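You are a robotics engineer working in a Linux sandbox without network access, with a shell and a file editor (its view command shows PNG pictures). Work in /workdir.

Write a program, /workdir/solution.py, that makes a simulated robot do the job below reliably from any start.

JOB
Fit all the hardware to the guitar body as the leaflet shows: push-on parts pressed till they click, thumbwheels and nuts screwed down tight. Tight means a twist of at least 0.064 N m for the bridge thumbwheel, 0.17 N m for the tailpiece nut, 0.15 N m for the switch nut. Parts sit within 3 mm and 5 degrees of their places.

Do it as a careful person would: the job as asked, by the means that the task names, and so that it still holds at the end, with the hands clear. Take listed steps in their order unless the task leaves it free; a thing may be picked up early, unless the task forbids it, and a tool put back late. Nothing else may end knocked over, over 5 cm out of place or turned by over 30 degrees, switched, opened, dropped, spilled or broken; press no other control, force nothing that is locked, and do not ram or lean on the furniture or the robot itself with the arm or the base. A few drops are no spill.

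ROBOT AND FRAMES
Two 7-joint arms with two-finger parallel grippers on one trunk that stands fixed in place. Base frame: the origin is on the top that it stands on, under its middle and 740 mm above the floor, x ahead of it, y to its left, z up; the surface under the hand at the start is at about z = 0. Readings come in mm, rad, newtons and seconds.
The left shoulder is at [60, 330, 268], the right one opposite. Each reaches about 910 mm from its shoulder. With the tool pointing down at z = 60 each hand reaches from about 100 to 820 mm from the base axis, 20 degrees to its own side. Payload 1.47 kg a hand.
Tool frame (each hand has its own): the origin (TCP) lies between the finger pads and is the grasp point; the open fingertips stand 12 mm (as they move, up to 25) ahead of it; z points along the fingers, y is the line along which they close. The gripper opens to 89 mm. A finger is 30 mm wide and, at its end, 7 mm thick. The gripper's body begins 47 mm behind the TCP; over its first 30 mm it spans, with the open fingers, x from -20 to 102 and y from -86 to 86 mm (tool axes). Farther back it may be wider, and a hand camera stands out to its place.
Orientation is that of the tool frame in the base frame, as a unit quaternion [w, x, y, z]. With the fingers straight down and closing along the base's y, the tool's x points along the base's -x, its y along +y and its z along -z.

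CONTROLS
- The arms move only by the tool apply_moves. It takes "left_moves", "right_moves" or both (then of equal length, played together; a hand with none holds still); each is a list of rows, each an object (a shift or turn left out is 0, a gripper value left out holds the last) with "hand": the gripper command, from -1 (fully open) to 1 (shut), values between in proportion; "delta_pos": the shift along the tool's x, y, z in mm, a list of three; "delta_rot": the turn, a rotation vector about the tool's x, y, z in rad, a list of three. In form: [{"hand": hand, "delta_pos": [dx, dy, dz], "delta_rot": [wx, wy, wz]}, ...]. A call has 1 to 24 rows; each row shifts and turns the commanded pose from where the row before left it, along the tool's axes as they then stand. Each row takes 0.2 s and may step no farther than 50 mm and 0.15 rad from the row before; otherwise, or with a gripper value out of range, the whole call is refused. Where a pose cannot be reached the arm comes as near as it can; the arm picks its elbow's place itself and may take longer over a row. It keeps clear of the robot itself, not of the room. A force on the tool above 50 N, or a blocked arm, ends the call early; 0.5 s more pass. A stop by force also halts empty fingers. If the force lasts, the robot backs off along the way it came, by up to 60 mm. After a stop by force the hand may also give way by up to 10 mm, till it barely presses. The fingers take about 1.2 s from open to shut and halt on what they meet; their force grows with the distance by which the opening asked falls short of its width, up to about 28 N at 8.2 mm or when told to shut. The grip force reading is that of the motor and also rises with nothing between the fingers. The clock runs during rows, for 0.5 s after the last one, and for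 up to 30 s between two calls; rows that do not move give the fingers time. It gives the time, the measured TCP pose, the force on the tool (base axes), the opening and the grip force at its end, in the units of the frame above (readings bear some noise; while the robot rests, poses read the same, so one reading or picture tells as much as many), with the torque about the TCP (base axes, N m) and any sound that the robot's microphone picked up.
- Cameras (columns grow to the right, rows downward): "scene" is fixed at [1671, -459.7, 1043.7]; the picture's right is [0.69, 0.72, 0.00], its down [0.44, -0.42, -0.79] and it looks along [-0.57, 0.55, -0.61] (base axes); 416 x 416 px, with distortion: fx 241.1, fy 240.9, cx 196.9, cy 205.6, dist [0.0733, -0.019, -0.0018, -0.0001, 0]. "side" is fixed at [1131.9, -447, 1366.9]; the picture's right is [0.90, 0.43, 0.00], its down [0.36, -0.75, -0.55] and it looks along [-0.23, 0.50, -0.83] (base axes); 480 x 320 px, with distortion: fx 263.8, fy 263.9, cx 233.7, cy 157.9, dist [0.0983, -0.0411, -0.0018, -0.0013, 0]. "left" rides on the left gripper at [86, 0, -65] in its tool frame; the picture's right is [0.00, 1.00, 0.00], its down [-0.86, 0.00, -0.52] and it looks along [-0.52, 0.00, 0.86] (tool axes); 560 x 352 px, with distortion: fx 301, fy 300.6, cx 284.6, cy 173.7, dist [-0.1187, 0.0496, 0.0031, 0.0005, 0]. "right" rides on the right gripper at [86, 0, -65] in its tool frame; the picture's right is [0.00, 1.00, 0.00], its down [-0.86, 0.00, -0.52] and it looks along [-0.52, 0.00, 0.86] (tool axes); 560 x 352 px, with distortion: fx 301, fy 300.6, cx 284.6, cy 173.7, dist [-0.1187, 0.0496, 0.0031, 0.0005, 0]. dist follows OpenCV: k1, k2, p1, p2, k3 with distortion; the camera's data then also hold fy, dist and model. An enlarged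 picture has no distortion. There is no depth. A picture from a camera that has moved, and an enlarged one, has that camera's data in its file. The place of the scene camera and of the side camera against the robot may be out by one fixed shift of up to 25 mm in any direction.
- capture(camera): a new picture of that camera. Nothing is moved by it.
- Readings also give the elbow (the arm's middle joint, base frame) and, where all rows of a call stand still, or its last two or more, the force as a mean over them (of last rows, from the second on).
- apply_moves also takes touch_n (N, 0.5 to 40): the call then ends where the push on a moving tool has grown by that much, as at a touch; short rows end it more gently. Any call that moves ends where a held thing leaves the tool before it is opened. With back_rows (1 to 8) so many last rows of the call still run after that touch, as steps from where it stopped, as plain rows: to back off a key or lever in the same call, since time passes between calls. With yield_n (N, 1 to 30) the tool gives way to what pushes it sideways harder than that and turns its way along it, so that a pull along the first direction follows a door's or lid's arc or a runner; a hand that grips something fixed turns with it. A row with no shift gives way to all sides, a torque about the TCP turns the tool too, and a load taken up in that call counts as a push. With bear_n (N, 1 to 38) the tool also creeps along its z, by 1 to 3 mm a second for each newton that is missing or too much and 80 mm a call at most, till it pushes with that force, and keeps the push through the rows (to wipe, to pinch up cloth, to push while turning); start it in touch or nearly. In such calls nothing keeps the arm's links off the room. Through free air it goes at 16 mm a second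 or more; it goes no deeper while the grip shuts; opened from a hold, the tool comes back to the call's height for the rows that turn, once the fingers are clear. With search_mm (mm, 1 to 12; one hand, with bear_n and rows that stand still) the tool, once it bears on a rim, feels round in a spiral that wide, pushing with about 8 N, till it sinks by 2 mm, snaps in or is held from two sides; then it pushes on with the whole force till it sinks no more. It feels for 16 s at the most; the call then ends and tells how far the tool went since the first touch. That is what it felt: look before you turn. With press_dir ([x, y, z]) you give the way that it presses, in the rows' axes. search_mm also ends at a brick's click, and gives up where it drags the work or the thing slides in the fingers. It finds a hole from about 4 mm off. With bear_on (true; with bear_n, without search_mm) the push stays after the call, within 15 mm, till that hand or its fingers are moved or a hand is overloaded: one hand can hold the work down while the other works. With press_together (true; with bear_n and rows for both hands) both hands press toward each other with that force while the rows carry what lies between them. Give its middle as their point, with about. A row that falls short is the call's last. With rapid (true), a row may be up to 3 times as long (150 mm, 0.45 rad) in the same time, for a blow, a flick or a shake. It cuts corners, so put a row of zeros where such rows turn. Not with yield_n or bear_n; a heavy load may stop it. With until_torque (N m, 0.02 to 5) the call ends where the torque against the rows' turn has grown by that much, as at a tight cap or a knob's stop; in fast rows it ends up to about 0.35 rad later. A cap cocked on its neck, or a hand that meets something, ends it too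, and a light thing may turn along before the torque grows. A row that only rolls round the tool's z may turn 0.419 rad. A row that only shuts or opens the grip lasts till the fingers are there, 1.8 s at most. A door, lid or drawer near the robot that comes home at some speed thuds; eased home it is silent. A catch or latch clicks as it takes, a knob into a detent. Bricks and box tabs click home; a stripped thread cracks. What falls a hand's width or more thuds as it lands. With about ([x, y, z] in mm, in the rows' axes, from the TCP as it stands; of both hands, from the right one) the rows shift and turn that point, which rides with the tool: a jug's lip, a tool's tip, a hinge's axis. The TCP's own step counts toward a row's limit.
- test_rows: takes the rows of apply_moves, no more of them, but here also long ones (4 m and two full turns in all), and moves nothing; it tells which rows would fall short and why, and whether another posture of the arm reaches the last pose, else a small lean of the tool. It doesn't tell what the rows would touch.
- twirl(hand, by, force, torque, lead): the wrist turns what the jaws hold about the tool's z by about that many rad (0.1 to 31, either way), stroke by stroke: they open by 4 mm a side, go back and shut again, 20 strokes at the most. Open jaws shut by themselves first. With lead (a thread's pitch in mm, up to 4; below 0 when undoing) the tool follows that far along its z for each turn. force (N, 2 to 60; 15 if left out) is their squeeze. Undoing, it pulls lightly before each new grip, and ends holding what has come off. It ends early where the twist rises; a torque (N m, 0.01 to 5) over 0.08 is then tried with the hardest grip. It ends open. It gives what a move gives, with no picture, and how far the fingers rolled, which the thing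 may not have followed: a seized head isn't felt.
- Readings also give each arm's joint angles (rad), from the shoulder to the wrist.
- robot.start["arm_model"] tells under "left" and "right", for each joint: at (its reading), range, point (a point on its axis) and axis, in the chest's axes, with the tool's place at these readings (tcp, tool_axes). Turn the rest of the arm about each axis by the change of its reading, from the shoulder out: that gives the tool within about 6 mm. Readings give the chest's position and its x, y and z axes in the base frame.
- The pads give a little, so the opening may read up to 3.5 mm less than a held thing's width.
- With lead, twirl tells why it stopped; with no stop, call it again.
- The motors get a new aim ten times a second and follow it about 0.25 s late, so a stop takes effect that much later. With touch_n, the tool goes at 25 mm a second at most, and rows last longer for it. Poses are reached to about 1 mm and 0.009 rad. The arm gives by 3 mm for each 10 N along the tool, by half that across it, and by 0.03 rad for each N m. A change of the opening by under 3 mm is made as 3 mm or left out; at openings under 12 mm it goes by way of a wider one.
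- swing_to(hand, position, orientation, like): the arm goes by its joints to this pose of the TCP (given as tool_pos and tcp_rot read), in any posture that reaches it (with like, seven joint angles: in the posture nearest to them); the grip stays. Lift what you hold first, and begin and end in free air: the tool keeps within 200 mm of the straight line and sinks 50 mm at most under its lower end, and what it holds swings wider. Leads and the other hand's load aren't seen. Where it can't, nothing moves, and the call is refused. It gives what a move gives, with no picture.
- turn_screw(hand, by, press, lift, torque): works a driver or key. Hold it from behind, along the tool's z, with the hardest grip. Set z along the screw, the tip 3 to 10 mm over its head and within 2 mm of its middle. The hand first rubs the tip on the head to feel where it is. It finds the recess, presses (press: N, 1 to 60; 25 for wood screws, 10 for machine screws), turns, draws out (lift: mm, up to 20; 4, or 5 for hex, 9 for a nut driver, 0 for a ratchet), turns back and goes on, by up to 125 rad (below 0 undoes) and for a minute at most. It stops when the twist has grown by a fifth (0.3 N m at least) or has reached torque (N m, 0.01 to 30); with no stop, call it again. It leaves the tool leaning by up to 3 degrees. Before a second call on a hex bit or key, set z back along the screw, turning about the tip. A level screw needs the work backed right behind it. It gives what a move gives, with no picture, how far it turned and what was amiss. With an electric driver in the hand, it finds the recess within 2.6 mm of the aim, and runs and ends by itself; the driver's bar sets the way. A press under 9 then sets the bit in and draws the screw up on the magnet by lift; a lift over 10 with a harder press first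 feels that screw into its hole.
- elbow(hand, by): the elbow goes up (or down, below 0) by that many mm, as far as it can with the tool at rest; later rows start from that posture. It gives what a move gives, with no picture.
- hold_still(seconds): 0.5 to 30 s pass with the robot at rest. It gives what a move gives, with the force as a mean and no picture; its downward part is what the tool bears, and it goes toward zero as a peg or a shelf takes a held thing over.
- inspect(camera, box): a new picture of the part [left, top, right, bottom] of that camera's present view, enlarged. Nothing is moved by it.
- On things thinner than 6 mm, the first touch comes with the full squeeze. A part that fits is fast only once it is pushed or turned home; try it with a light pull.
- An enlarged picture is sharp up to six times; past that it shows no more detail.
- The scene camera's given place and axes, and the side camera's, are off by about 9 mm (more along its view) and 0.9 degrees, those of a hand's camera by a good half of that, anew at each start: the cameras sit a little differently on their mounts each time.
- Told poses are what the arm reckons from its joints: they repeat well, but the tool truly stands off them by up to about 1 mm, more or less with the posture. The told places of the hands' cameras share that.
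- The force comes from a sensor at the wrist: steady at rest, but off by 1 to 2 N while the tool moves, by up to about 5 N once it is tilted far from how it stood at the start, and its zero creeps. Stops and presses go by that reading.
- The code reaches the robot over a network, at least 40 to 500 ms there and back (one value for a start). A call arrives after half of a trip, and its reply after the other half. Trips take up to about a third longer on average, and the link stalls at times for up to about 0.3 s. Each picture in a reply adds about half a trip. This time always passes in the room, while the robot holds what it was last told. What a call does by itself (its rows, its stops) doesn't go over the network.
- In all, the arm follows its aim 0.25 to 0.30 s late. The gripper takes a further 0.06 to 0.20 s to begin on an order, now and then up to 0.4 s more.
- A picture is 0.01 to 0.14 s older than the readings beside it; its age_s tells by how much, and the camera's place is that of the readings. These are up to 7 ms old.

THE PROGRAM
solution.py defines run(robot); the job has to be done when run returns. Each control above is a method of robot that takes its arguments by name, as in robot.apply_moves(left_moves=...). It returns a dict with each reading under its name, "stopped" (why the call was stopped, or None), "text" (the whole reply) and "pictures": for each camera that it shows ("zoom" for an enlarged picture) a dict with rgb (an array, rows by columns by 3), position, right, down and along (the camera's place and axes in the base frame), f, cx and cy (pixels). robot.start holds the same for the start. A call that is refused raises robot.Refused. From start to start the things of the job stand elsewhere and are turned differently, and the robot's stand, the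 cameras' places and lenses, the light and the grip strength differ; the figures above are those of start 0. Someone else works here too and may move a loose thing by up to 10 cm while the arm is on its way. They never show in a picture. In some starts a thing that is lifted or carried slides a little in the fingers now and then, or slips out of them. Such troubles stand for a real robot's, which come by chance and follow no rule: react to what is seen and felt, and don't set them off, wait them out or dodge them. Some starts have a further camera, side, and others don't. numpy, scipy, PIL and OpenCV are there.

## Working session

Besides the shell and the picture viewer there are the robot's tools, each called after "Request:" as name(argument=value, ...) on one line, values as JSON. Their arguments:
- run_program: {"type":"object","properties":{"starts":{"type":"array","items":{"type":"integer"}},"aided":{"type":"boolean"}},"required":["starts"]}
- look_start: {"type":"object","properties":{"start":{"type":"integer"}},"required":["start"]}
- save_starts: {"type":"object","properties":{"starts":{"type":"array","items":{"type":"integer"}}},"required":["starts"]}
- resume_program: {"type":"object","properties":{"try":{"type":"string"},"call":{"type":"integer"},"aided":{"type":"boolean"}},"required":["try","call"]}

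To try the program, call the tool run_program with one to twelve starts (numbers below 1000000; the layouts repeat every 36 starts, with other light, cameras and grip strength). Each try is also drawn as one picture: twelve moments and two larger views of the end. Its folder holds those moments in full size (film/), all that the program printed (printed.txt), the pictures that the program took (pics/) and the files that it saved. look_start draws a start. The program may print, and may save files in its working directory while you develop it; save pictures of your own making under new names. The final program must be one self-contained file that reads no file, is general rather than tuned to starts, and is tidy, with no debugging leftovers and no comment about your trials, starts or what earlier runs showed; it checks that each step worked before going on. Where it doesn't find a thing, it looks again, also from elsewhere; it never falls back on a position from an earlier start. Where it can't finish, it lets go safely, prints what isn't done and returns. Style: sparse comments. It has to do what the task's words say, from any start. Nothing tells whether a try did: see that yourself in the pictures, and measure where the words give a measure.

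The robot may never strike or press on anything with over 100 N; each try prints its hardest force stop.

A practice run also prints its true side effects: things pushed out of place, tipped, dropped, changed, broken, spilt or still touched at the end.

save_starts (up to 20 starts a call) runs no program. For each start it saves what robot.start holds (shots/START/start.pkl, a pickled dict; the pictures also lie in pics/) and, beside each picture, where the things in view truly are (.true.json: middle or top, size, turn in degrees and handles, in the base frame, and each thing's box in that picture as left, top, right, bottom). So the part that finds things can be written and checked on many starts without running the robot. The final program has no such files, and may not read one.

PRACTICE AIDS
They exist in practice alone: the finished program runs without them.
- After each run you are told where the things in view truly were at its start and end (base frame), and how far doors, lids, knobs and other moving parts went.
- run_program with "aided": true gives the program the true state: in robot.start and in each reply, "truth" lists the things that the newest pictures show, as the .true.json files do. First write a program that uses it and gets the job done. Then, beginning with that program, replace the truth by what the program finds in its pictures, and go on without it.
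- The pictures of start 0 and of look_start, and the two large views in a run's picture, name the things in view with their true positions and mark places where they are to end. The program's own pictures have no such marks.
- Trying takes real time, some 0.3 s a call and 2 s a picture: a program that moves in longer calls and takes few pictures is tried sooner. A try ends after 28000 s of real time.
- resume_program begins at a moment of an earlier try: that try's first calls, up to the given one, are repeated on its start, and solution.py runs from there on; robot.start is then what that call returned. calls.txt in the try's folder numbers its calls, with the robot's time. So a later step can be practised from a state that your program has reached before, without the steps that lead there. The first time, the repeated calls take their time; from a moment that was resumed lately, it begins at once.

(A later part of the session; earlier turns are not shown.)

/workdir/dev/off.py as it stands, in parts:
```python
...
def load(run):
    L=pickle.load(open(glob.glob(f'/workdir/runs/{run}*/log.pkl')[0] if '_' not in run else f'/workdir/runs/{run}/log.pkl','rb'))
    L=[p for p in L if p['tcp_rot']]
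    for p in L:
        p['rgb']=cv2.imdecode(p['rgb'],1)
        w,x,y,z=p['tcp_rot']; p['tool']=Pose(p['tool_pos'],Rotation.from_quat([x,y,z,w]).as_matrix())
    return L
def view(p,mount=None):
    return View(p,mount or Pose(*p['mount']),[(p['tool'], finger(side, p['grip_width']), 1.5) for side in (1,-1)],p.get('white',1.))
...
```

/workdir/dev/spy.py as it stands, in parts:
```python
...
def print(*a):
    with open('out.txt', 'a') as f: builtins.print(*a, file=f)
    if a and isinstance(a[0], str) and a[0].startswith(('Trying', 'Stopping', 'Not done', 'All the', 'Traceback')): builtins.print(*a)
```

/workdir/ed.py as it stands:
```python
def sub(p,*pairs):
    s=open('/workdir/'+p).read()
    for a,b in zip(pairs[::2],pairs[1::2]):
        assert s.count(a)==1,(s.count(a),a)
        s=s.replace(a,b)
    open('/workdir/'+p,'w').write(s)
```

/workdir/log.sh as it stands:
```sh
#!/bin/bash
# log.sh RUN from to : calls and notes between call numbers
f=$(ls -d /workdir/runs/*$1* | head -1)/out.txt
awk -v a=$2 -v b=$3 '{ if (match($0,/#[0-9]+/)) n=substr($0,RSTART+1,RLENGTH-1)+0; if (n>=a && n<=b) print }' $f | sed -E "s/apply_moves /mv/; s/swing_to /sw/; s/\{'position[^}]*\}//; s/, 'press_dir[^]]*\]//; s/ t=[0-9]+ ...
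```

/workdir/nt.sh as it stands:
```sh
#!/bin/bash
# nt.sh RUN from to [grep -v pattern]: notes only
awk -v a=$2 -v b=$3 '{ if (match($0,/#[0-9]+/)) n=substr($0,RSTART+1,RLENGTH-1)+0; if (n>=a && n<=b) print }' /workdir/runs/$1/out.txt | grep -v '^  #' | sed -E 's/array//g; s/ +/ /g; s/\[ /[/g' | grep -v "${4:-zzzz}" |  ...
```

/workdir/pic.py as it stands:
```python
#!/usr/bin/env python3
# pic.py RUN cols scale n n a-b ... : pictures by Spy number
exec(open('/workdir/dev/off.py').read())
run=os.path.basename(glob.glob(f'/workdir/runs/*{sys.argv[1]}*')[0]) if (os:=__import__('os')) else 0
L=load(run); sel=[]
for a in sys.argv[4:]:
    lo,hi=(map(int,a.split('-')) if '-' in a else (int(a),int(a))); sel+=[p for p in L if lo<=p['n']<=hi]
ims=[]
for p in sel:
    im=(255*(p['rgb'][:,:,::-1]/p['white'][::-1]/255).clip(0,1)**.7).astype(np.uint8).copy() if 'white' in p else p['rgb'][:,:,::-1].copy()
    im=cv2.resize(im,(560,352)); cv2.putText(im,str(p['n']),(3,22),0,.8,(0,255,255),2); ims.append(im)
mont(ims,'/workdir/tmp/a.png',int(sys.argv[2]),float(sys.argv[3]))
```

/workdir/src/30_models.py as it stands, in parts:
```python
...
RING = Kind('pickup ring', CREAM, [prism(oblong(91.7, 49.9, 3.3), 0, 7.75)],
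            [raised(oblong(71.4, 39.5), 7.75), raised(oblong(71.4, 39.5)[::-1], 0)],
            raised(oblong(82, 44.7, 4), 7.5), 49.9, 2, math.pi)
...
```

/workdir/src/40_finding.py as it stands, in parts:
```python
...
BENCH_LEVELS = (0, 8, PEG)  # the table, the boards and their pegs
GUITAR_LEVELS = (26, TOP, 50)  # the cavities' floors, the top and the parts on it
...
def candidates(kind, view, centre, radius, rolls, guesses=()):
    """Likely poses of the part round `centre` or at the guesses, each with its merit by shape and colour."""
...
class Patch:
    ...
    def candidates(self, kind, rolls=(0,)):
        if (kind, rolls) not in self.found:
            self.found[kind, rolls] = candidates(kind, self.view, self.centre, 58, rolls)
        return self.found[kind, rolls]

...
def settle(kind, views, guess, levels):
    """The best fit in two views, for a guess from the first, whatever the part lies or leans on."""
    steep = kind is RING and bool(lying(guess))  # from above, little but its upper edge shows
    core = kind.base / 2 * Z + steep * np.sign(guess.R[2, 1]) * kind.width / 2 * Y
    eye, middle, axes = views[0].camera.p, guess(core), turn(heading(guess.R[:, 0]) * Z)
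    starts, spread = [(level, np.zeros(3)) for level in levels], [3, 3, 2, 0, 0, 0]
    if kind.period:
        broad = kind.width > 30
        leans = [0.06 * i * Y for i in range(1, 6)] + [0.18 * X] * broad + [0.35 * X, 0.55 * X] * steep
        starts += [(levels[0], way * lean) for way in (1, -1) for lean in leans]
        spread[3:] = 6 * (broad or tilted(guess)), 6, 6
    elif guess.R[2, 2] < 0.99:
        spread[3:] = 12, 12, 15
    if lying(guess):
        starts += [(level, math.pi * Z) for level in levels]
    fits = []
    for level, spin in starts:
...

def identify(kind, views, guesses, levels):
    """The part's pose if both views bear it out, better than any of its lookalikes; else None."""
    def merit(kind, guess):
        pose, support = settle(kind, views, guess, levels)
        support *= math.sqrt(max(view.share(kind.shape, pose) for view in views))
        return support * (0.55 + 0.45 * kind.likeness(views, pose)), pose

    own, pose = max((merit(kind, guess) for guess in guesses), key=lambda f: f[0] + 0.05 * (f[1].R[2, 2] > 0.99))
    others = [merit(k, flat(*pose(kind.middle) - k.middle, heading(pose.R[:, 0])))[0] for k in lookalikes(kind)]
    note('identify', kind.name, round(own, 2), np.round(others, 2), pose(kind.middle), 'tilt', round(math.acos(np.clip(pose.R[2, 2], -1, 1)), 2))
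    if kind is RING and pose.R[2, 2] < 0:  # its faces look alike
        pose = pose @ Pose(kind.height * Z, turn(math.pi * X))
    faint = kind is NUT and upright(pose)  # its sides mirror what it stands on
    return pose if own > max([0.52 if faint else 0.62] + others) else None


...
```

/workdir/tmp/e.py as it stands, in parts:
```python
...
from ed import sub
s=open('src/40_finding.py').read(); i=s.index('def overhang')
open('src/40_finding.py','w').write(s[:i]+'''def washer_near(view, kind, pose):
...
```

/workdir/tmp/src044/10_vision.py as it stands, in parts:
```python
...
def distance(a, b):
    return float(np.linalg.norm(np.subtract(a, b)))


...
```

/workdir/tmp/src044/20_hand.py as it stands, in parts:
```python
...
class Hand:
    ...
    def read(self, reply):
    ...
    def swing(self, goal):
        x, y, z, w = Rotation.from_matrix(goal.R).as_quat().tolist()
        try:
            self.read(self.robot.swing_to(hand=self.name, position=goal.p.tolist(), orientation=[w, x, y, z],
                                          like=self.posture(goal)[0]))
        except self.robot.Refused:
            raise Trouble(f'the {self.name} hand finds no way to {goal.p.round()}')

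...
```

Request:
run_program(starts=[306,301,302,303,304,305])

```text
start 306: the program crashed; ended at 464 s after 304 calls; force stops 0; side effects: none; picture: runs/045_start306/film.png
truly, at the start (base frame, mm): guitar body middle [528.0, -68.0, 35.0], turned 89.0 degrees; saddle bridge middle [354.0, 218.0, 8.0], turned -176.0 degrees; tailpiece middle [439.0, 340.0, 15.0], turned 90.0 degrees; switch washer middle [520.0, 205.0, 19.0], turned 90.0 degrees; black pickup middle [662.0, -333.0, 21.0], turned -102.0 degrees; pickup ring middle [511.0, -362.0, 12.0], turned 88.0 degrees; cream pickup middle [614.0, -451.0, 22.0], turned 83.0 degrees; pickup ring middle [503.0, -499.0, 12.0], turned -160.0 degrees; bridge thumbwheel middle [520.0, 265.0, 12.0], turned 90.0 degrees; tailpiece nut middle [464.0, 205.0, 16.0], turned 90.0 degrees; bridge thumbwheel middle [520.0, 323.0, 12.0], turned 90.0 degrees; tailpiece nut middle [419.0, 276.0, 16.0], turned -1.0 degrees; volume knob middle [630.0, 205.0, 17.0], turned 90.0 degrees; volume knob middle [612.0, 422.0, 9.0], turned 137.0 degrees; tone knob middle [613.0, 276.0, 17.0], turned -71.0 degrees; tone knob middle [575.0, 205.0, 17.0], turned 90.0 degrees
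truly, at the end (base frame, mm): guitar body middle [528.0, -68.0, 35.0], turned 89.0 degrees; saddle bridge middle [354.0, 218.0, 8.0], turned -176.0 degrees; tailpiece middle [439.0, 340.0, 15.0], turned 90.0 degrees; switch washer middle [520.0, 205.0, 19.0], turned 90.0 degrees; black pickup middle [662.0, -333.0, 21.0], turned -102.0 degrees; pickup ring middle [443.0, -75.0, 46.0], turned -2.0 degrees; cream pickup middle [614.0, -451.0, 22.0], turned 83.0 degrees; pickup ring middle [503.0, -499.0, 12.0], turned -160.0 degrees; tailpiece nut middle [464.0, 205.0, 16.0], turned 90.0 degrees; volume knob middle [630.0, 205.0, 17.0], turned 90.0 degrees; tone knob middle [613.0, 276.0, 17.0], turned -71.0 degrees; tone knob middle [575.0, 205.0, 17.0], turned 90.0 degrees; pickguard middle [416.0, -404.0, 20.0], turned 91.0 degrees; pickup board middle [520.0, -408.0, 9.0], turned 91.0 degrees; fittings board middle [520.0, 265.0, 12.0], turned 90.0 degrees
['pickup r ok 0 #58', 'pickup r ok 0 #76', 'pickup r ok 0 #123', 'pickup r ok 0 #145', 'pickup r ok 0 #167', 'pickup r ok 1 #213', 'pickup r ok 0 #258']
All the hardware is fitted.
Traceback (most recent call last):
  File "solution.py", line 1761, in run
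    raise SystemError('harness: not a solution')
SystemError: harness: not a solution

start 301: the program crashed; ended at 435 s after 272 calls; force stops 0; side effects: none; picture: runs/045_start301/film.png
truly, at the start (base frame, mm): guitar body middle [515.0, 24.0, 35.0], turned 90.0 degrees; saddle bridge middle [395.0, 311.0, 16.0], turned 176.0 degrees; tailpiece middle [438.0, 427.0, 15.0], turned 90.0 degrees; switch washer middle [520.0, 305.0, 19.0], turned 90.0 degrees; black pickup middle [663.0, -237.0, 22.0], turned 133.0 degrees; pickup ring middle [520.0, -251.0, 12.0], turned -125.0 degrees; cream pickup middle [613.0, -361.0, 22.0], turned 82.0 degrees; pickup ring middle [494.0, -419.0, 11.0], turned -19.0 degrees; bridge thumbwheel middle [520.0, 365.0, 12.0], turned 90.0 degrees; tailpiece nut middle [441.0, 311.0, 16.0], turned -78.0 degrees; bridge thumbwheel middle [520.0, 423.0, 12.0], turned 90.0 degrees; tailpiece nut middle [442.0, 375.0, 16.0], turned -86.0 degrees; volume knob middle [488.0, 525.0, 9.0], turned -166.0 degrees; volume knob middle [626.0, 324.0, 17.0], turned 161.0 degrees; tone knob middle [627.0, 523.0, 9.0], turned 149.0 degrees; tone knob middle [550.0, 527.0, 9.0], turned 107.0 degrees
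truly, at the end (base frame, mm): guitar body middle [515.0, 24.0, 35.0], turned 90.0 degrees; saddle bridge middle [395.0, 311.0, 16.0], turned 176.0 degrees; tailpiece middle [438.0, 427.0, 15.0], turned 90.0 degrees; switch washer middle [520.0, 305.0, 19.0], turned 90.0 degrees; black pickup middle [663.0, -237.0, 22.0], turned 133.0 degrees; pickup ring middle [501.0, -222.0, 32.0], turned -35.0 degrees; cream pickup middle [613.0, -361.0, 22.0], turned 82.0 degrees; pickup ring middle [475.0, -224.0, 33.0], turned -81.0 degrees; pickguard middle [416.0, -310.0, 20.0], turned 91.0 degrees; fittings board middle [520.0, 365.0, 12.0], turned 90.0 degrees; pickup board middle [520.0, -315.0, 9.0], turned 90.0 degrees
['pickup r ok 0 #58', 'pickup r ok 0 #75', 'pickup r LOST 0 #104']
All the hardware is fitted.
Traceback (most recent call last):
  File "solution.py", line 1761, in run
    raise SystemError('harness: not a solution')
SystemError: harness: not a solution

start 302: the program crashed; ended at 461 s after 283 calls; force stops 1, the hardest at 50 N; side effects: none; picture: runs/045_start302/film.png
truly, at the start (base frame, mm): guitar body middle [541.0, 25.0, 35.0], turned 88.0 degrees; saddle bridge middle [351.0, 324.0, 12.0], turned -91.0 degrees; tailpiece middle [438.0, 427.0, 15.0], turned 90.0 degrees; switch washer middle [520.0, 305.0, 19.0], turned 90.0 degrees; black pickup middle [670.0, -252.0, 20.0], turned -17.0 degrees; pickup ring middle [545.0, -267.0, 12.0], turned -21.0 degrees; cream pickup middle [613.0, -361.0, 22.0], turned 82.0 degrees; pickup ring middle [512.0, -361.0, 12.0], turned 92.0 degrees; bridge thumbwheel middle [534.0, 385.0, 12.0], turned -173.0 degrees; tailpiece nut middle [464.0, 305.0, 16.0],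 turned 90.0 degrees; bridge thumbwheel middle [520.0, 423.0, 12.0], turned 90.0 degrees; tailpiece nut middle [464.0, 361.0, 16.0], turned 90.0 degrees; volume knob middle [627.0, 502.0, 9.0], turned -10.0 degrees; volume knob middle [522.0, 492.0, 9.0], turned 33.0 degrees; tone knob middle [384.0, 526.0, 9.0], turned 83.0 degrees; tone knob middle [577.0, 521.0, 9.0], turned -12.0 degrees
truly, at the end (base frame, mm): guitar body middle [541.0, 25.0, 35.0], turned 88.0 degrees; saddle bridge middle [351.0, 324.0, 12.0], turned -91.0 degrees; tailpiece middle [438.0, 427.0, 15.0], turned 90.0 degrees; switch washer middle [520.0, 305.0, 19.0], turned 90.0 degrees; black pickup middle [671.0, -252.0, 20.0], turned -17.0 degrees; pickup ring middle [456.0, 16.0, 46.0], turned -1.0 degrees; cream pickup middle [613.0, -361.0, 22.0], turned 82.0 degrees; pickup ring middle [512.0, -361.0, 12.0], turned 92.0 degrees; pickguard middle [417.0, -308.0, 20.0], turned 90.0 degrees; fittings board middle [520.0, 365.0, 12.0], turned 90.0 degrees; pickup board middle [520.0, -315.0, 9.0], turned 90.0 degrees
['pickup r ok 0 #58', 'pickup r ok 0 #75', 'pickup r ok 0 #97', 'pickup r ok 0 #119', 'pickup r ok 0 #141', 'pickup r ok 1 #192', 'pickup r ok 0 #229']
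All the hardware is fitted.
Traceback (most recent call last):
  File "solution.py", line 1761, in run
    raise SystemError('harness: not a solution')
SystemError: harness: not a solution

start 303: the program crashed; ended at 515 s after 305 calls; force stops 0; side effects: none; picture: runs/045_start303/film.png
truly, at the start (base frame, mm): guitar body middle [508.0, -72.0, 35.0], turned 85.0 degrees; saddle bridge middle [382.0, 255.0, 16.0], turned -158.0 degrees; tailpiece middle [424.0, 324.0, 15.0], turned -86.0 degrees; switch washer middle [520.0, 205.0, 19.0], turned 90.0 degrees; black pickup middle [655.0, -361.0, 22.0], turned -126.0 degrees; pickup ring middle [523.0, -366.0, 12.0], turned 87.0 degrees; cream pickup middle [624.0, -459.0, 22.0], turned 82.0 degrees; pickup ring middle [499.0, -466.0, 12.0], turned -130.0 degrees; bridge thumbwheel middle [529.0, 245.0, 12.0], turned 102.0 degrees; tailpiece nut middle [464.0, 205.0, 16.0], turned 90.0 degrees; bridge thumbwheel middle [519.0, 312.0, 12.0], turned -88.0 degrees; tailpiece nut middle [464.0, 261.0, 16.0], turned 90.0 degrees; volume knob middle [595.0, 358.0, 17.0], turned 16.0 degrees; volume knob middle [602.0, 305.0, 17.0], turned 113.0 degrees; tone knob middle [467.0, 419.0, 9.0], turned 121.0 degrees; tone knob middle [392.0, 414.0, 9.0], turned 99.0 degrees
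truly, at the end (base frame, mm): guitar body middle [508.0, -72.0, 35.0], turned 85.0 degrees; saddle bridge middle [382.0, 255.0, 16.0], turned -158.0 degrees; tailpiece middle [424.0, 324.0, 15.0], turned -86.0 degrees; switch washer middle [520.0, 205.0, 19.0], turned 90.0 degrees; black pickup middle [655.0, -361.0, 22.0], turned -126.0 degrees; pickup ring middle [423.0, -74.0, 46.0], turned -6.0 degrees; cream pickup middle [624.0, -459.0, 22.0], turned 82.0 degrees; pickup ring middle [442.0, -282.0, 38.0], turned -44.0 degrees; tailpiece nut middle [464.0, 205.0, 16.0], turned 90.0 degrees; pickguard middle [427.0, -408.0, 20.0], turned 90.0 degrees; pickup board middle [531.0, -413.0, 9.0], turned 90.0 degrees; fittings board middle [520.0, 265.0, 12.0], turned 90.0 degrees
['pickup r ok 0 #58', 'pickup r ok 0 #75', 'pickup r ok 0 #119', 'pickup r ok 0 #163', 'pickup r ok 0 #204', 'pickup r ok 0 #251', 'pickup r ok 0 #278']
All the hardware is fitted.
Traceback (most recent call last):
  File "solution.py", line 1761, in run
    raise SystemError('harness: not a solution')
SystemError: harness: not a solution

start 304: the program crashed; ended at 373 s after 203 calls; force stops 0; side effects: none; picture: runs/045_start304/film.png
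truly, at the start (base frame, mm): guitar body middle [518.0, -31.0, 35.0], turned 90.0 degrees; saddle bridge middle [356.0, 247.0, 12.0], turned 129.0 degrees; tailpiece middle [438.0, 377.0, 15.0], turned 90.0 degrees; switch washer middle [520.0, 255.0, 19.0], turned 90.0 degrees; black pickup middle [668.0, -288.0, 21.0], turned -78.0 degrees; pickup ring middle [546.0, -309.0, 12.0], turned -16.0 degrees; cream pickup middle [613.0, -411.0, 22.0], turned 82.0 degrees; pickup ring middle [499.0, -427.0, 12.0], turned 99.0 degrees; bridge thumbwheel middle [520.0, 315.0, 12.0], turned 90.0 degrees; tailpiece nut middle [464.0, 255.0, 16.0], turned 90.0 degrees; bridge thumbwheel middle [520.0, 373.0, 12.0], turned 90.0 degrees; tailpiece nut middle [464.0, 311.0, 16.0], turned 90.0 degrees; volume knob middle [443.0, 451.0, 9.0], turned 59.0 degrees; volume knob middle [387.0, 444.0, 9.0], turned -10.0 degrees; tone knob middle [590.0, 338.0, 17.0], turned -127.0 degrees; tone knob middle [583.0, 266.0, 17.0], turned 118.0 degrees
truly, at the end (base frame, mm): guitar body middle [518.0, -31.0, 35.0], turned 90.0 degrees; saddle bridge middle [356.0, 247.0, 12.0], turned 129.0 degrees; tailpiece middle [438.0, 377.0, 15.0], turned 90.0 degrees; switch washer middle [520.0, 255.0, 19.0], turned 90.0 degrees; black pickup middle [669.0, -288.0, 21.0], turned -78.0 degrees; pickup ring middle [547.0, -309.0, 12.0], turned -16.0 degrees; cream pickup middle [614.0, -411.0, 22.0], turned 82.0 degrees; pickup ring middle [500.0, -427.0, 12.0], turned 99.0 degrees; pickguard middle [421.0, -269.0, 10.0], turned -12.0 degrees; pickup board middle [521.0, -365.0, 9.0], turned 90.0 degrees; fittings board middle [520.0, 315.0, 12.0], turned 90.0 degrees
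['pickguar ok 0 #58', 'pickguar FAIL 5 #75']
All the hardware is fitted.
Traceback (most recent call last):
  File "solution.py", line 1761, in run
    raise SystemError('harness: not a solution')
SystemError: harness: not a solution

start 305: the program crashed; ended at 745 s after 372 calls; force stops 0; side effects: none; picture: runs/045_start305/film.png
truly, at the start (base frame, mm): guitar body middle [525.0, -70.0, 35.0], turned 95.0 degrees; saddle bridge middle [384.0, 242.0, 16.0], turned 152.0 degrees; tailpiece middle [438.0, 327.0, 15.0], turned 90.0 degrees; switch washer middle [520.0, 205.0, 19.0], turned 90.0 degrees; black pickup middle [632.0, -353.0, 22.0], turned 62.0 degrees; pickup ring middle [517.0, -371.0, 12.0], turned 87.0 degrees; cream pickup middle [617.0, -463.0, 22.0], turned 82.0 degrees; pickup ring middle [498.0, -466.0, 12.0], turned -157.0 degrees; bridge thumbwheel middle [520.0, 265.0, 12.0], turned 90.0 degrees; tailpiece nut middle [464.0, 205.0, 16.0], turned 90.0 degrees; bridge thumbwheel middle [520.0, 323.0, 12.0], turned 90.0 degrees; tailpiece nut middle [475.0, 290.0, 16.0], turned 10.0 degrees; volume knob middle [518.0, 417.0, 9.0], turned 157.0 degrees; volume knob middle [407.0, 410.0, 9.0], turned -132.0 degrees; tone knob middle [630.0, 265.0, 17.0], turned 90.0 degrees; tone knob middle [575.0, 205.0, 17.0], turned 90.0 degrees
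truly, at the end (base frame, mm): guitar body middle [525.0, -70.0, 35.0], turned 95.0 degrees; saddle bridge middle [384.0, 242.0, 16.0], turned 152.0 degrees; tailpiece middle [438.0, 327.0, 15.0], turned 90.0 degrees; switch washer middle [520.0, 205.0, 19.0], turned 90.0 degrees; black pickup middle [627.0, -365.0, 22.0], turned 78.0 degrees; pickup ring middle [540.0, -315.0, 31.0], turned -11.0 degrees; cream pickup middle [617.0, -463.0, 22.0], turned 82.0 degrees; pickup ring middle [442.0, -88.0, 46.0], turned 5.0 degrees; bridge thumbwheel middle [520.0, 265.0, 12.0], turned 90.0 degrees; tailpiece nut middle [464.0, 205.0, 16.0], turned 90.0 degrees; bridge thumbwheel middle [520.0, 323.0, 12.0], turned 90.0 degrees; tailpiece nut middle [475.0, 290.0, 16.0], turned 10.0 degrees; volume knob middle [518.0, 417.0, 9.0], turned 157.0 degrees; volume knob middle [407.0, 410.0, 9.0], turned -132.0 degrees; tone knob middle [630.0, 265.0, 17.0], turned 90.0 degrees; tone knob middle [575.0, 205.0, 17.0], turned 90.0 degrees
['pickup r ok 0 #58', 'pickup r ok 1 #75', 'pickup r ok 0 #129', 'pickup r ok 0 #151', 'pickup r ok 0 #206', 'pickup r ok 2 #233', 'pickup r ok 0 #318']
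All the hardware is fitted.
Traceback (most recent call last):
  File "solution.py", line 1761, in run
    raise SystemError('harness: not a solution')
SystemError: harness: not a solution
```

```bash
cd /workdir; for s in 306 301 302 303 305 304; do echo "--- $s"; ./nt.sh 045_start$s 58 999 | grep "DROPPED\|identify\|trouble\|RESULT\|lost" | sed 's/pickup ring//; s/identify/id/; s/\[\] //; s/DROPPED/D/; s/RESULT/R/' | cut -c1-75 | paste -sd'|' | cut -c1-1500; done; grep "passed its limit" runs/045_start302/out.txt | cut -c1-110
```

```text
--- 306
#66 id  0.94 [510.83 -361.48 11.88] tilt 0.0|#71 R  ok 0 58 13|#74 D  [559.57 -293.8 0. ] 17.2|#83 id  0.23 [532.98 -280.46 32.96] tilt 1.51|#94 id  0.92 [572.63 -312.98 11.88] tilt 0.0|#114 id  0.93 [443. -75.07 45.88] tilt 0.0|#118 R  ok 0 76 42|#121 D  [559.54 -298.28 0. ] 20.0|#135 id  0.94 [535.2 -341.36 11.88] tilt 0.0|#140 R  ok 0 123 17|#143 D  [543.41 -291.85 0. ] 13.5|#157 id  0.93 [529.07 -344.66 11.88] tilt 0.0|#162 R  ok 0 145 17|#165 D  [531.31 -287.35 0. ] 9.6|#174 id  0.14 [547.99 -244.24 50.95] tilt 1.57|#184 id  0.91 [523.76 -310.25 10.97] tilt 0.27|#204 id  0.93 [441.03 -76.46 45.88] tilt 0.0|#208 R  ok 0 167 41|#211 D  [548.97 -298.56 0. ] 19.5|#220 id  0.25 [560.42 -276.27 37.2 ] tilt 1.65|#225 id  0.19 [559.45 -289.14 35.58] tilt 1.55|#235 id  0.72 [552.42 -315.62 29.22] tilt 0.34|#239 trouble the  was not gripped|#248 id  0.96 [537.28 -330.77 11.88] tilt 0.0|#253 R  ok 1 213 40|#256 D  [452.47 -285.1 0. ] 17.8|#270 id  0.96 [437.04 -288.4 7.93] tilt 0.13|#290 id  0.93 [442.75 -76.12 45.88] tilt 0.0|#294 R  ok 0 258 36
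--- 301
#65 id  0.94 [520.38 -250.63 11.88] tilt 0.0|#70 R  ok 0 58 12|#73 D  [505.48 -188.95 0. ] 6.1|#94 id  0.94 [494.13 -418.26 11.19] tilt 0.15|#99 R  ok 0 75 24|#102 D  [493.15 -193.4 0. ] 11.3|#116 id  0.58 [477.58 -222.99 22.38] tilt 0.3|#121 id  0.39 [472.34 -206.91 22.65] tilt 1.09|#134 id  0.51 [476.63 -223.82 17.68] tilt 0.18|#139 id  0.55 [502.23 -221.79 24.53] tilt 0.39|#146 id  0.49 [474.7 -202.21 28.11] tilt 1.61|#151 id  0.53 [476.38 -221.69 24.9 ] tilt 0.37|#161 id  0.27 [435.79 292.13 16.28] tilt 0.27|#166 id  0.23 [411.68 310.95 8.9 ] tilt 0.19|#197 id  0.5 [475.72 -222.96 22.88] tilt 0.32|#202 id  0.55 [502.57 -221.94 24.29] tilt 0.39|#210 id  0.32 [393.72 307.12 28.42] tilt 1.49|#213 id  0.26 [400.93 303.24 27.69] tilt 1.61|#221 id  0.35 [454.87 -225.54 34.79] tilt 1.64|#224 id  0.42 [477.36 -223.86 25.02] tilt 0.28|#231 id  0.54 [503.09 -220.97 28.23] tilt 0.38|#236 id  0.6 [475.2 -223.19 32.23] tilt 0.45|#243 id  0.56 [477.16 -223.31 21.82] tilt 0.26|#248 id  0.51 [500.87 -220.65 27.25] tilt 0.4|#255 id  0.27 [435.92 -245.93 31.21] tilt 1.54|#258 id  0.3 [432.42 -233.78 30.27] tilt 1.0|#265 id  0.31 [571.82 -223.22 42.95] tilt 1.57|#268 id  0.28 [548.73 -175.43 36.91] tilt 0.98|#268 lost no loose  is to be seen|#270 R  LOST 0 104 166
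--- 302
#65 id  0.95 [545.03 -267.21 11.88] tilt 0.0|#70 R  ok 0 58 12|#73 D  [535.62 -198.81 0. ] 13.2|#87 id  0.96 [550.37 -247.02 11.88] tilt 0.0|#92 R  ok 0 75 17|#95 D  [554.29 -191.99 0. ] 5.2|#109 id  0.96 [559.71 -243.59 11.88] tilt 0.0|#114 R  ok 0 97 17|#117 D  [560.26 -200.91 0. ] 13.9|#131 id  0.96 [576.29 -229.34 11.88] tilt 0.0|#136 R  ok 0 119 17|#139 D  [566.73 -205.53 0. ] 18.6|#148 id  0.28 [587.83 -183.44 32.13] tilt 1.52|#153 id  0.27 [558.88 -190.27 36.07] tilt 1.64|#163 id  0.75 [552.41 -215.2 10.08] tilt 0.23|#183 id  0.94 [455.61 17.66 45.88] tilt 0.0|#187 R  ok 0 141 46|#190 D  [498.71 -198.92 0. ] 18.1|#204 id  0.94 [460.2 -229.07 11.88] tilt 0.0|#210 trouble the  was not gripped|#219 id  0.92 [468.52 -222.11 11.88] tilt 0.0|#224 R  ok 1 192 32|#227 D  [459.98 -191.61 0. ] 19.5|#236 id  0.21 [437.04 -181.82 27.68] tilt 1.65|#239 id  0.24 [435.49 -167.6 32.98] tilt 1.49|#249 id  0.74 [474.56 -203.12 8.61] tilt 0.15|#269 id  0.93 [455.52 18.53 45.88] tilt 0.0|#273 R  ok 0 229 44
--- 303
#65 id  0.94 [523.54 -367.23 11.88] tilt 0.0|#70 R  ok 0 58 12|#73 D  [462.2 -281.78 0. ] 3.5|#87 id  0.91 [458.53 -322.17 14.34] tilt 0.51|#110 id  0.92 [421.95 -74.51 45.88] tilt 0.0|#114 R  ok 0 75 39|#117 D  [434.42 -280.89 0. ] 9.5|#131 id  0.89 [427.23 -296.67 22.06] tilt 0.74|#154 id  0.91 [424.18 -75.07 45.88] tilt 0.0|#158 R  ok 0 119 39|#161 D  [465.1 -287.5 0. ] 9.8|#175 id  0.75 [467.12 -306.59 9.05] tilt 0.15|#195 id  0.92 [422.96 -74.61 45.88] tilt 0.0|#199 R  ok 0 163 36|#202 D  [522.49 -295.32 0. ] 10.8|#211 id  0.33 [527.13 -268.27 67.5 ] tilt 1.51|#216 id  0.2 [524.15 -245.59 66.95] tilt 1.57|#226 id  0.59 [523.6 -316.86 23.87] tilt 0.24|#231 id  0.24 [517.4 -309.36 32.04] tilt 0.47|#241 id  0.93 [498.83 -467.21 11.88] tilt 0.0|#246 R  ok 0 204 42|#249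 D  [538.48 -299.67 0. ] 15.3|#258 id  0.22 [538.77 -250.28 66.95] tilt 1.57|#268 id  0.89 [561.12 -331.37 16.56] tilt 0.13|#273 R  ok 0 251 22|#276 D  [471.38 -287.37 0. ] 8.6|#290 id  0.86 [514.66 -332.85 11.88] tilt 0.0|#295 R  ok 0 278 17
--- 305
#65 id  0.93 [516.68 -370.62 11.88] tilt 0.0|#70 R  ok 0 58 12|#73 D  [525.98 -293.74 0. ] 14.1|#87 id  0.78 [541.85 -296.26 23.95] tilt 1.94|#90 trouble the right hand was stopped on its way (stopped in row 1 (right |#97 id  0.73 [541.97 -295.67 25.01] tilt 1.93|#120 id  0.92 [441.42 -87.96 45.88] tilt 0.0|#124 R  ok 1 75 49|#127 D  [477.61 -292.47 0. ] 16.0|#141 id  0.94 [450.06 -330.1 18.69] tilt 0.43|#146 R  ok 0 129 17|#149 D  [570.75 -288.86 0. ] 12.3|#158 id  0.29 [575.68 -264.12 34.07] tilt 1.56|#163 id  0.16 [588.95 -265.04 37.31] tilt 1.48|#173 id  0.85 [537.05 -301.03 19.43] tilt 0.77|#197 id  0.91 [443.12 -89.03 45.88] tilt 0.0|#201 R  ok 0 151 50|#204 D  [535.47 -291.21 0. ] 11.6|#213 id  0.19 [508.57 -254.55 52.76] tilt 1.51|#223 id  0.93 [538.1 -326.03 11.88] tilt 0.0|#228 R  ok 0 206 22|#231 D  [578.79 -292.5 0. ] 15.8|#240 id  0.17 [573.93 -245.21 66.95] tilt 1.57|#250 id  0.94 [591.23 -332.82 25.74] tilt 0.67|#260 trouble something is in the way of the fingers at the |#269 id  0.79 [571.57 -327.69 22.51] tilt 0.93|#277 trouble something is in the way of the fingers at the |#286 id  0.8 [571.5 -327.63 22.66] tilt 0.93|#309 id  0.93 [440.48 -87.85 45.88] tilt 0.0|#313 R  ok 2 233 80|#316 D  [541.41 -298.14 0. ] 19.2|#330 id  0.49 [537.33 -313.78 16.65] tilt 0.3|#335 id  0.2 [524.72 -290.45 55. ] tilt 1.65|#342 id  0.41 [556.32 -361.03 33.19] tilt 1.58|#347 id  0.42 [537.06 -325.72 23.8 ] tilt 0.37|#357 id  0.95 [497.81 -465.8 11.88] tilt 0.0|#362 R  ok 0 318 4
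--- 304
#65 id pickguard 0.89 [410.57 -369.32 19.85] tilt 0.0|#70 R pickguard ok 0 58 12|#73 D pickguard [431.52 -239.36 0. ] 15.2|#87 id pickguard 0.9 [422.8 -247.66 5.66] tilt 0.16|#99 trouble something is in the way of the fingers at the pickguard|#108 id pickguard 0.87 [421.83 -247.64 1.85] tilt 0.0|#122 trouble something is in the way of the fingers at the pickguard|#131 id pickguard 0.88 [413.3 -260.48 7.09] tilt 0.18|#142 trouble something is in the way of the fingers at the pickguard|#149 id pickguard 0.87 [413.49 -261.19 8.85] tilt 0.22|#160 trouble something is in the way of the fingers at the pickguard|#169 id pickguard 0.87 [413.5 -261.23 8.71] tilt 0.22|#179 trouble something is in the way of the fingers at the pickguard|#188 id pickguard 0.87 [413.38 -261.15 8.56] tilt 0.21|#199 trouble something is in the way of the fingers at the pickguard|#201 R pickguard FAIL 5 75 126
  #210 t=346 apply_moves r  p=[460.3, -230.0, 40.9] F=[-0.4, -0.1, 0.1] Mz=-0.02 w=0.0 g=23.1 e=548/0.0 STOP:r
```

```bash
cd /workdir; ./pic.py 045_start304 3 0.6 87 108 188 ; cp tmp/a.png tmp/b.png; ./pic.py 045_start305 3 0.6 87 250 330; cp tmp/a.png tmp/c.png;  ./pic.py 045_start301 3 0.6 112 116 139; python3 -c "
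import cv2,numpy as np
a=[cv2.imread(f'/workdir/tmp/{n}.png') for n in 'bca']; w=min(x.shape[1] for x in a); cv2.imwrite('/workdir/tmp/a.png',np.vstack([x[:,:w] for x in a]))"; ./log.sh 045_start304 87 122 | cut -c1-120; ./log.sh 045_start305 87 91 | cut -c1-150;  ./log.sh 045_start302 204 210 | cut -c1-130
```

```text
#87 identify pickguard 0.9 [] [ 422.8 -247.66 5.66] tilt 0.16
#87 grip own 0.0 crowd 3.16 clash 10.42 strain 0.01 roll -0.39
 #88 mvr p=[423.3,-248.0,114.0] F=[0.0,0.1,-0.1] w=59.2 
 #89 mvr p=[446.1,-255.7,113.4] F=[1.1,-0.9,0.6] w=59.2 
 #90 mvr T p=[446.6,-255.4,73.2] F=[0.9,-1.0,1.3] w=59.2 STOP:row 16 touch 
 #91 mvr p=[446.9,-254.9,72.3] F=[2.0,-0.2,7.0] w=60.0 g=1.6 
 #92 mvr p=[445.9,-255.7,72.9] F=[1.8,-1.1,2.5] w=59.2 
 #93 mvr p=[446.5,-255.2,74.1] F=[1.3,-0.9,0.9] w=59.2 
#93 contact [ 448.29 -219.4 54.71] [-11.95 -37.88 9.12] [1.1 0.8 5.7]
 #94 mvr p=[446.0,-255.4,107.3] F=[1.3,-1.2,1.3] w=59.2 
 #95 mvr p=[446.5,-255.4,107.5] F=[1.3,-0.9,0.9] w=0.0 g=21.6 
 #96 mvr p=[422.7,-247.6,107.8] F=[-0.4,-0.1,0.0] w=0.0 g=21.1 
 #97 mvr T p=[423.0,-248.2,38.6] F=[-0.2,-0.1,0.1] w=0.0 g=21.9 
 #98 mvr T p=[422.9,-248.0,35.9] F=[-0.3,0.1,-0.1] w=0.0 g=21.2 
 #99 mvr p=[422.8,-247.9,113.8] F=[-0.4,0.1,-0.5] w=0.0 g=21.3 
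#99 trouble something is in the way of the fingers at the pickguard
 #100 mvr p=[423.0,-247.8,113.7] F=[-0.3,0.0,-0.1] w=8.0 
 #101 mvr p=[423.0,-247.7,113.7] F=[-0.2,-0.1,-0.1] w=8.0 
 #102 mvr p=[422.6,-247.8,165.3] F=[-0.1,0.0,-0.4] w=8.0 
 #103 swr p=[367.8,-266.4,171.5] F=[1.1,-1.1,0.8] w=8.0 
#104 above [(0.86,([ 424.,-248.,6.])),(0.8,([ 424.,-248.,8.])),(0.39,([ 431.,-241.,16.]))]
#104 grip own 1.2 crowd 4.81 clash 10.13 strain 0.01 roll -0.39
 #105 mvr p=[367.9,-266.5,171.5] F=[1.0,-1.1,0.9] w=62.4 
 #106 swr p=[423.8,-247.9,165.4] F=[-0.2,0.0,0.1] w=62.8 
 #107 mvr p=[424.2,-247.9,113.2] F=[-0.1,0.2,-0.1] w=62.4 
#108 identify pickguard 0.87 [] [ 421.83 -247.64 1.85] tilt 0.0
#108 grip own 0.0 crowd 3.84 clash 10.56 strain 0.01 roll -0.41
 #109 mvr p=[423.3,-248.0,114.0] F=[-0.2,0.1,-0.2] w=59.6 
 #110 mvr p=[444.9,-257.7,113.6] F=[1.2,-0.8,0.7] w=59.6 
 #111 mvr T p=[445.6,-258.1,67.6] F=[0.6,-1.4,2.1] w=59.6 STOP:row 18 touch 
 #112 mvr p=[445.3,-257.6,66.9] F=[0.9,-0.3,9.2] w=60.4 g=1.8 
 #113 mvr p=[445.3,-258.1,68.2] F=[0.9,-0.9,0.9] w=59.6 
#113 contact [ 450.43 -223.01 48.62] [-10.7 -35.34 16.65] [0.3 1.1 7.1]
 #114 mvr p=[445.0,-259.1,108.3] F=[1.2,-1.1,0.8] w=59.6 
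 #115 mvr p=[445.4,-258.9,108.4] F=[1.3,-0.9,0.7] w=0.0 g=22.1 
 #116 mvr p=[421.3,-246.5,108.8] F=[-0.1,0.1,0.0] w=0.0 g=22.2 
 #117 mvr T p=[422.2,-247.2,38.6] F=[-0.2,0.3,0.0] w=0.0 g=22.1 
 #118 mvr T p=[421.9,-247.4,34.4] F=[-0.7,0.2,0.5] w=0.0 g=22.0 STOP:row 3 touch 
 #119 mvr p=[422.1,-247.2,34.3] F=[-1.0,-1.1,6.4] w=0.0 g=22.3 
 #120 mvr p=[421.9,-247.3,34.4] F=[0.4,1.0,3.6] w=0.0 g=21.6 
 #121 mvr {'touch_n': 15} p=[415.4,-259.2,35.8] F=[0.6,4.0,6.8] w=0.0 g=22.6 
#121 dragged [ -8. -13.86 0. ] [0.6 4. 6.8]
 #122 mvr p=[412.6,-261.4,110.1] F=[-0.2,0.4,-0.1] w=0.0 g=22.6 
#122 trouble something is in the way of the fingers at the pickguard
#87 identify pickup ring 0.78 [] [ 541.85 -296.26 23.95] tilt 1.94
#87 grip own 0.1 crowd 0.57 clash 0.0 strain 0.1 roll 1.44
 #88 mvr p=[543.3,-286.8,115.1] F=[-0.1,0.2,-0.5] w=16.8 
 #89 mvr p=[576.5,-337.0,115.8] F=[-0.4,0.1,-0.4] w=16.8 ['the right upper arm leant on something,up to 39 N','hardest press of base,trunk or arm so f
 #90 mvr p=[578.0,-337.0,118.4] F=[-0.7,0.3,-0.2] w=16.8 STOP:row 1 the arm was blocked (upper arm on something outside) ['the right upper arm leant o
#90 trouble the right hand was stopped on its way (stopped in row 1 (right hand): the arm was blocked (upper arm on something outside); the commanded 
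 #91 mvr p=[577.9,-336.8,164.4] F=[-0.5,0.1,-0.6] w=16.8 ['the right upper arm leant on something,up to 38 N','hardest press of base,trunk or arm so f
#204 identify pickup ring 0.94 [] [ 460.2 -229.07 11.88] tilt 0.0
#204 grip own 0.0 crowd 0.82 clash 0.0 strain 0.06 roll -1.11
 #205 mvr p=[460.0,-229.5,114.0] F=[-0.3,0.1,0.1] w=56.1 
 #206 mvr p=[460.0,-229.5,114.0] F=[-0.4,-0.1,0.2] w=56.1 
 #207 mvr T p=[460.2,-229.4,44.3] F=[-0.2,-0.2,0.2] w=56.1 
 #208 mvr T p=[461.0,-229.3,35.8] F=[-0.4,0.1,1.1] w=56.1 STOP:row 4 touch 
 #209 mvr p=[460.7,-229.7,37.6] F=[-0.6,-0.1,0.8] w=56.1 
 #210 mvr p=[460.3,-230.0,40.9] F=[-0.4,-0.1,0.1] w=0.0 g=23.1 STOP:row 1 the force on the tool passed its limit at 50 N (the read
#210 trouble the pickup ring was not gripped
```

View /workdir/tmp/a.png

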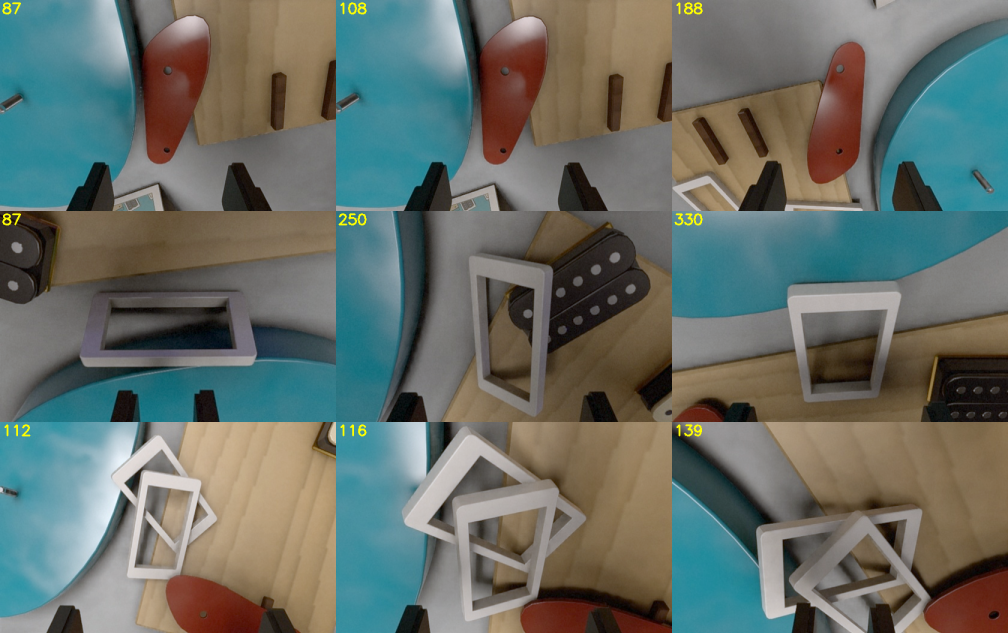

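```bash
cd /workdir; grep -E "^  #(8[4-9]|9[0-9]|10[0-9]|17[0-9]|18[0-4]) " runs/045_start305/out.txt | sed -E "s/apply_moves /mv/; s/swing_to /sw/; s/\{'position[^}]*\}//; s/ t=[0-9]+//; s/F=.*e=/e=/; s/\['.*//; s/STOP.*//; s/\{.*\}//; s/ +/ /g" | paste -sd'|'; grep -l "leant" runs/04[045]*/out.txt runs/040*/calls.txt
python3 - <<'E'
from ed import sub
sub('src/40_finding.py', "leans = [0.06 * i * Y for i in range(1, 6)] + [0.18 * X] * broad + [0.35 * X, 0.55 * X] * steep",
 "leans = [lean * Y for lean in (0.06, 0.12, 0.18, 0.24, 0.3, 0.38, 0.47, 0.57)]\n        leans += [0.18 * X] * broad + [0.35 * X, 0.55 * X] * steep")
E
cat > tmp/t306.py <<'E'
exec(open('/workdir/dev/off.py').read())
np.set_printoptions(precision=2, suppress=True)
def note(*a): print('   ',*a)
sh=lambda r,k=5:[(round(m,2),p(RING.middle).round(),round(math.degrees(math.acos(p.R[2,2])))) for m,p in r[:k]]
for run,n,c in (('045_start305',330,[537,-314,8]),('045_start305',347,[537,-320,8]),('045_start303',226,[523,-317,8]),('045_start301',116,[477,-223,8]),('045_start301',139,[502,-222,8]),('045_start306',235,[552,-315,8])):
    L={p['n']:p for p in load(run)}
    a=max(k for k in L if k<n)
    r=candidates(RING,view(L[a]),np.array(c,float),25,RING.rolls)
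    g=[p for m,p in r if m>max(.3,r[0][0]-.25) and distance(p(RING.middle)[:2],r[0][1](RING.middle)[:2])<10][:6]; print(run,a,n,sh(r,3))
    if g: identify(RING,[view(L[a]),view(L[n])],g,BENCH_LEVELS+GUITAR_LEVELS)
E
OMP_NUM_THREADS=1 python3 tmp/t306.py 2>&1 | sed 's/np.float64//g; s/array//g'
```

```text
 #84 mvr p=[491.7, -304.8, 222.0] e=559/0.0 | #85 swr p=[543.5, -287.0, 164.2] e=552/0.1 | #86 mvr p=[543.5, -286.9, 115.1] e=545/0.1 | #88 mvr p=[543.3, -286.8, 115.1] e=545/0.1 | #89 mvr p=[576.5, -337.0, 115.8] e=377/-0.4 | #90 mvr p=[578.0, -337.0, 118.4] e=371/-0.4 | #91 mvr p=[577.9, -336.8, 164.4] e=399/-0.2 | #92 swr p=[490.3, -299.7, 184.7] e=563/-0.0 | #94 mvr p=[490.8, -299.5, 185.0] e=563/-0.0 | #95 swr p=[543.1, -286.7, 165.0] e=553/0.0 | #96 mvr p=[543.7, -288.0, 114.5] e=545/0.0 | #98 mvr p=[543.4, -288.0, 114.1] e=545/0.0 | #99 mvr p=[496.9, -326.9, 113.6] e=540/-0.1 | #100 mvr p=[496.8, -325.5, 55.0] e=520/-0.0 | #101 mvr p=[499.5, -311.5, 40.9] e=515/-0.0 | #102 mvr p=[499.4, -311.7, 41.0] e=515/-0.0 | #103 mvr p=[498.6, -311.2, 148.4] e=549/-0.0 | #104 mvr p=[499.8, -312.1, 146.8] e=560/0.1 | #105 mvr p=[443.2, -46.1, 146.6] e=552/0.4 | #106 mvr p=[443.4, -48.2, 137.1] e=520/0.4 | #107 mvr p=[443.6, -46.4, 116.9] e=515/0.4 | #109 mvr p=[445.2, -45.7, 83.0] e=505/0.3 | #170 mvr p=[485.8, -301.9, 164.9] e=564/0.0 | #171 swr p=[537.0, -300.5, 165.4] e=554/-0.1 | #172 mvr p=[537.3, -300.9, 114.2] e=547/0.0 | #174 mvr p=[537.3, -301.2, 113.2] e=547/0.0 | #175 mvr p=[578.0, -329.3, 113.3] e=510/0.1 | #176 mvr p=[577.8, -330.8, 51.3] e=487/0.1 | #177 mvr p=[577.6, -316.0, 36.4] e=482/0.1 | #178 mvr p=[577.7, -315.8, 36.2] e=481/0.1 | #179 mvr p=[576.6, -316.1, 144.8] e=520/0.1 | #180 mvr p=[578.5, -315.6, 135.4] e=537/0.0 | #181 mvr p=[447.4, -128.2, 135.2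] e=560/0.1 | #182 mvr p=[446.4, -129.2, 134.6] e=558/0.1 | #183 mvr p=[448.1, -129.0, 113.9] e=555/0.1 
runs/044_start307/out.txt
runs/045_start303/out.txt
runs/045_start305/out.txt
045_start305 326 330 [((0.56), ([ 542., -314.,   18.]), 0), ((0.53), ([ 542., -304.,   17.]), 0), ((0.52), ([ 543., -314.,   15.]), 19)]
    identify pickup ring 0.9 [] [ 539.94 -315.3    30.11] tilt 0.41
045_start305 342 347 [((0.74), ([ 561., -319.,   32.]), 90), ((0.73), ([ 562., -313.,   29.]), 90), ((0.56), ([ 537., -317.,   21.]), 15)]
    identify pickup ring 0.44 [] [ 561.52 -314.11   28.89] tilt 1.58
045_start303 222 226 [((0.61), ([ 524., -317.,   20.]), 13), ((0.55), ([ 522., -317.,   22.]), 0), ((0.49), ([ 521., -320.,   19.]), 24)]
    identify pickup ring 0.86 [] [ 523.36 -317.98   31.82] tilt 0.42
045_start301 112 116 [((0.64), ([ 478., -224.,   22.]), 0), ((0.57), ([ 477., -224.,   24.]), 18), ((0.56), ([ 477., -223.,   24.]), 25)]
    identify pickup ring 0.69 [] [ 476.26 -222.43   29.06] tilt 0.4
045_start301 134 139 [((0.36), ([ 475., -197.,   30.]), 88), ((0.35), ([ 484., -216.,   32.]), 59), ((0.34), ([ 496., -225.,   14.]), 0)]
    identify pickup ring 0.24 [] [ 470.51 -198.99   41.52] tilt 1.52
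045_start306 231 235 [((0.57), ([ 574., -317.,   29.]), 90), ((0.57), ([ 550., -315.,   13.]), 21), ((0.56), ([ 551., -315.,   14.]), 0)]
    identify pickup ring 0.34 [] [ 575.12 -315.53   24.95] tilt 1.57
```

```bash
cd /workdir; for r in 044_start307 045_start303; do echo $r; grep -n "leant" runs/$r/out.txt | cut -c1-260 | head -5; n=$(grep -n "leant" runs/$r/out.txt | head -1 | cut -d: -f1); sed -n "$((n-9)),$((n+3))p" runs/$r/out.txt | sed -E "s/apply_moves /mv/; s/swing_to /sw/; s/\{'position[^}]*\}//; s/ t=[0-9]+//; s/F=.*e=/e=/; s/\['.*//; s/array//g; s/ +/ /g" | cut -c1-130; done; grep -l "leant" runs/0[23]*/out.txt
```

```text
044_start307
542:  #488 t=1223 apply_moves r {'touch_n': 4} p=[632.5, 138.9, 78.4] F=[0.0, -0.5, -0.1] Mz=0.02 w=53.4 g=27.3 e=392/0.1 STOP:row 7 touch ['the right upper arm leant on something, up to 6 N']
544:  #489 t=1224 apply_moves r  p=[627.8, 138.7, 83.3] F=[0.4, -0.5, -1.0] Mz=0.02 w=53.4 g=28.0 e=400/0.1  ['the right upper arm leant on something, up to 9 N']
548:  #492 t=1230 apply_moves r  p=[627.4, 139.7, 73.3] F=[0.3, -0.4, -1.0] Mz=0.01 w=60.5 g=0.1 e=394/0.1  ['the right upper arm leant on something, up to 6 N']
 #479 mvr p=[453.9, -217.0, 74.0] e=553/-0.0 
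 #480 mvr {'touch_n': 4} p=[454.5, -215.6, 26.2] e=540/0.0 
 #481 mvr p=[454.8, -215.3, 27.0] e=541/0.0 
 #482 mvr p=[454.4, -215.5, 115.4] e=560/-0.0 
 #483 mvr p=[627.0, 139.2, 108.6] e=407/0.1 
#485 held [ 0.32 -0.52 0.24] -0.0 0.8 [ 0.6 -0.67 -0.46] -0.02 0.81
#485 guitar [542.77 44.74 0.51] 89.42 support 0.83
 #486 mvr p=[628.6, 139.6, 90.1] e=401/0.1 
 #487 mvr p=[632.1, 138.5, 83.0] e=395/0.1 
 #488 mvr {'touch_n': 4} p=[632.5, 138.9, 78.4] e=392/0.1 STOP:row 7 touch 
#488 probe [ 4. -0.04] off [0.06 4.53] proud 3.2
 #489 mvr p=[627.8, 138.7, 83.3] e=400/0.1 
 #490 mvr {'touch_n': 4} p=[627.8, 138.7, 73.5] e=394/0.1 
045_start303
234:  #239 t=403 swing_to r {'position': [498.97110056374277, -467.52212787962935, 165.0]} p=[499.1, -467.4, 164.8] F=[0.0, 0.3, 0.8] Mz=0.01 w=60.4 g=0.0 e=558/0.1  ['the right upper arm leant on something, up to 7 N']
 #230 mvr p=[517.5, -306.9, 113.6] e=552/0.1 
#231 identify pickup ring 0.24 [] [ 517.4 -309.36 32.04] tilt 0.47
 #232 mvr p=[516.6, -306.7, 164.4] e=559/0.1 
 #233 swr p=[357.3, -360.4, 309.8] e=462/-0.0 
#235 lead pickup ring [ 498.97 -467.44 8.72] 0.87
 #236 swr p=[450.2, -451.9, 173.6] e=560/-0.0 
#237 above [(np.float64(0.99), ([ 499., -468., 12.])), (np.float64(0.99), ([ 499., -468., 12.])), (np.float64(0.99), ([ 499., -468
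#237 grip own 0.15 crowd 0.06 clash 0.0 strain 0.01 roll -0.41
 #238 mvr p=[450.0, -451.8, 173.8] e=560/-0.0 
 #239 swr p=[499.1, -467.4, 164.8] e=558/0.1 
 #240 mvr p=[498.9, -468.5, 114.7] e=552/0.0 
#241 identify pickup ring 0.93 [] [ 498.83 -467.21 11.88] tilt 0.0
#241 grip own 0.15 crowd 0.15 clash 0.0 strain 0.01 roll -0.41
runs/027_start114/out.txt
runs/027_start123/out.txt
runs/027_start128/out.txt
runs/027_start133/out.txt
runs/027_start134/out.txt
runs/031_start150/out.txt
runs/031_start156/out.txt
runs/031_start163/out.txt
runs/035_start173/out.txt
runs/035_start188/out.txt
runs/037_start217/out.txt
runs/038_start231/out.txt
```

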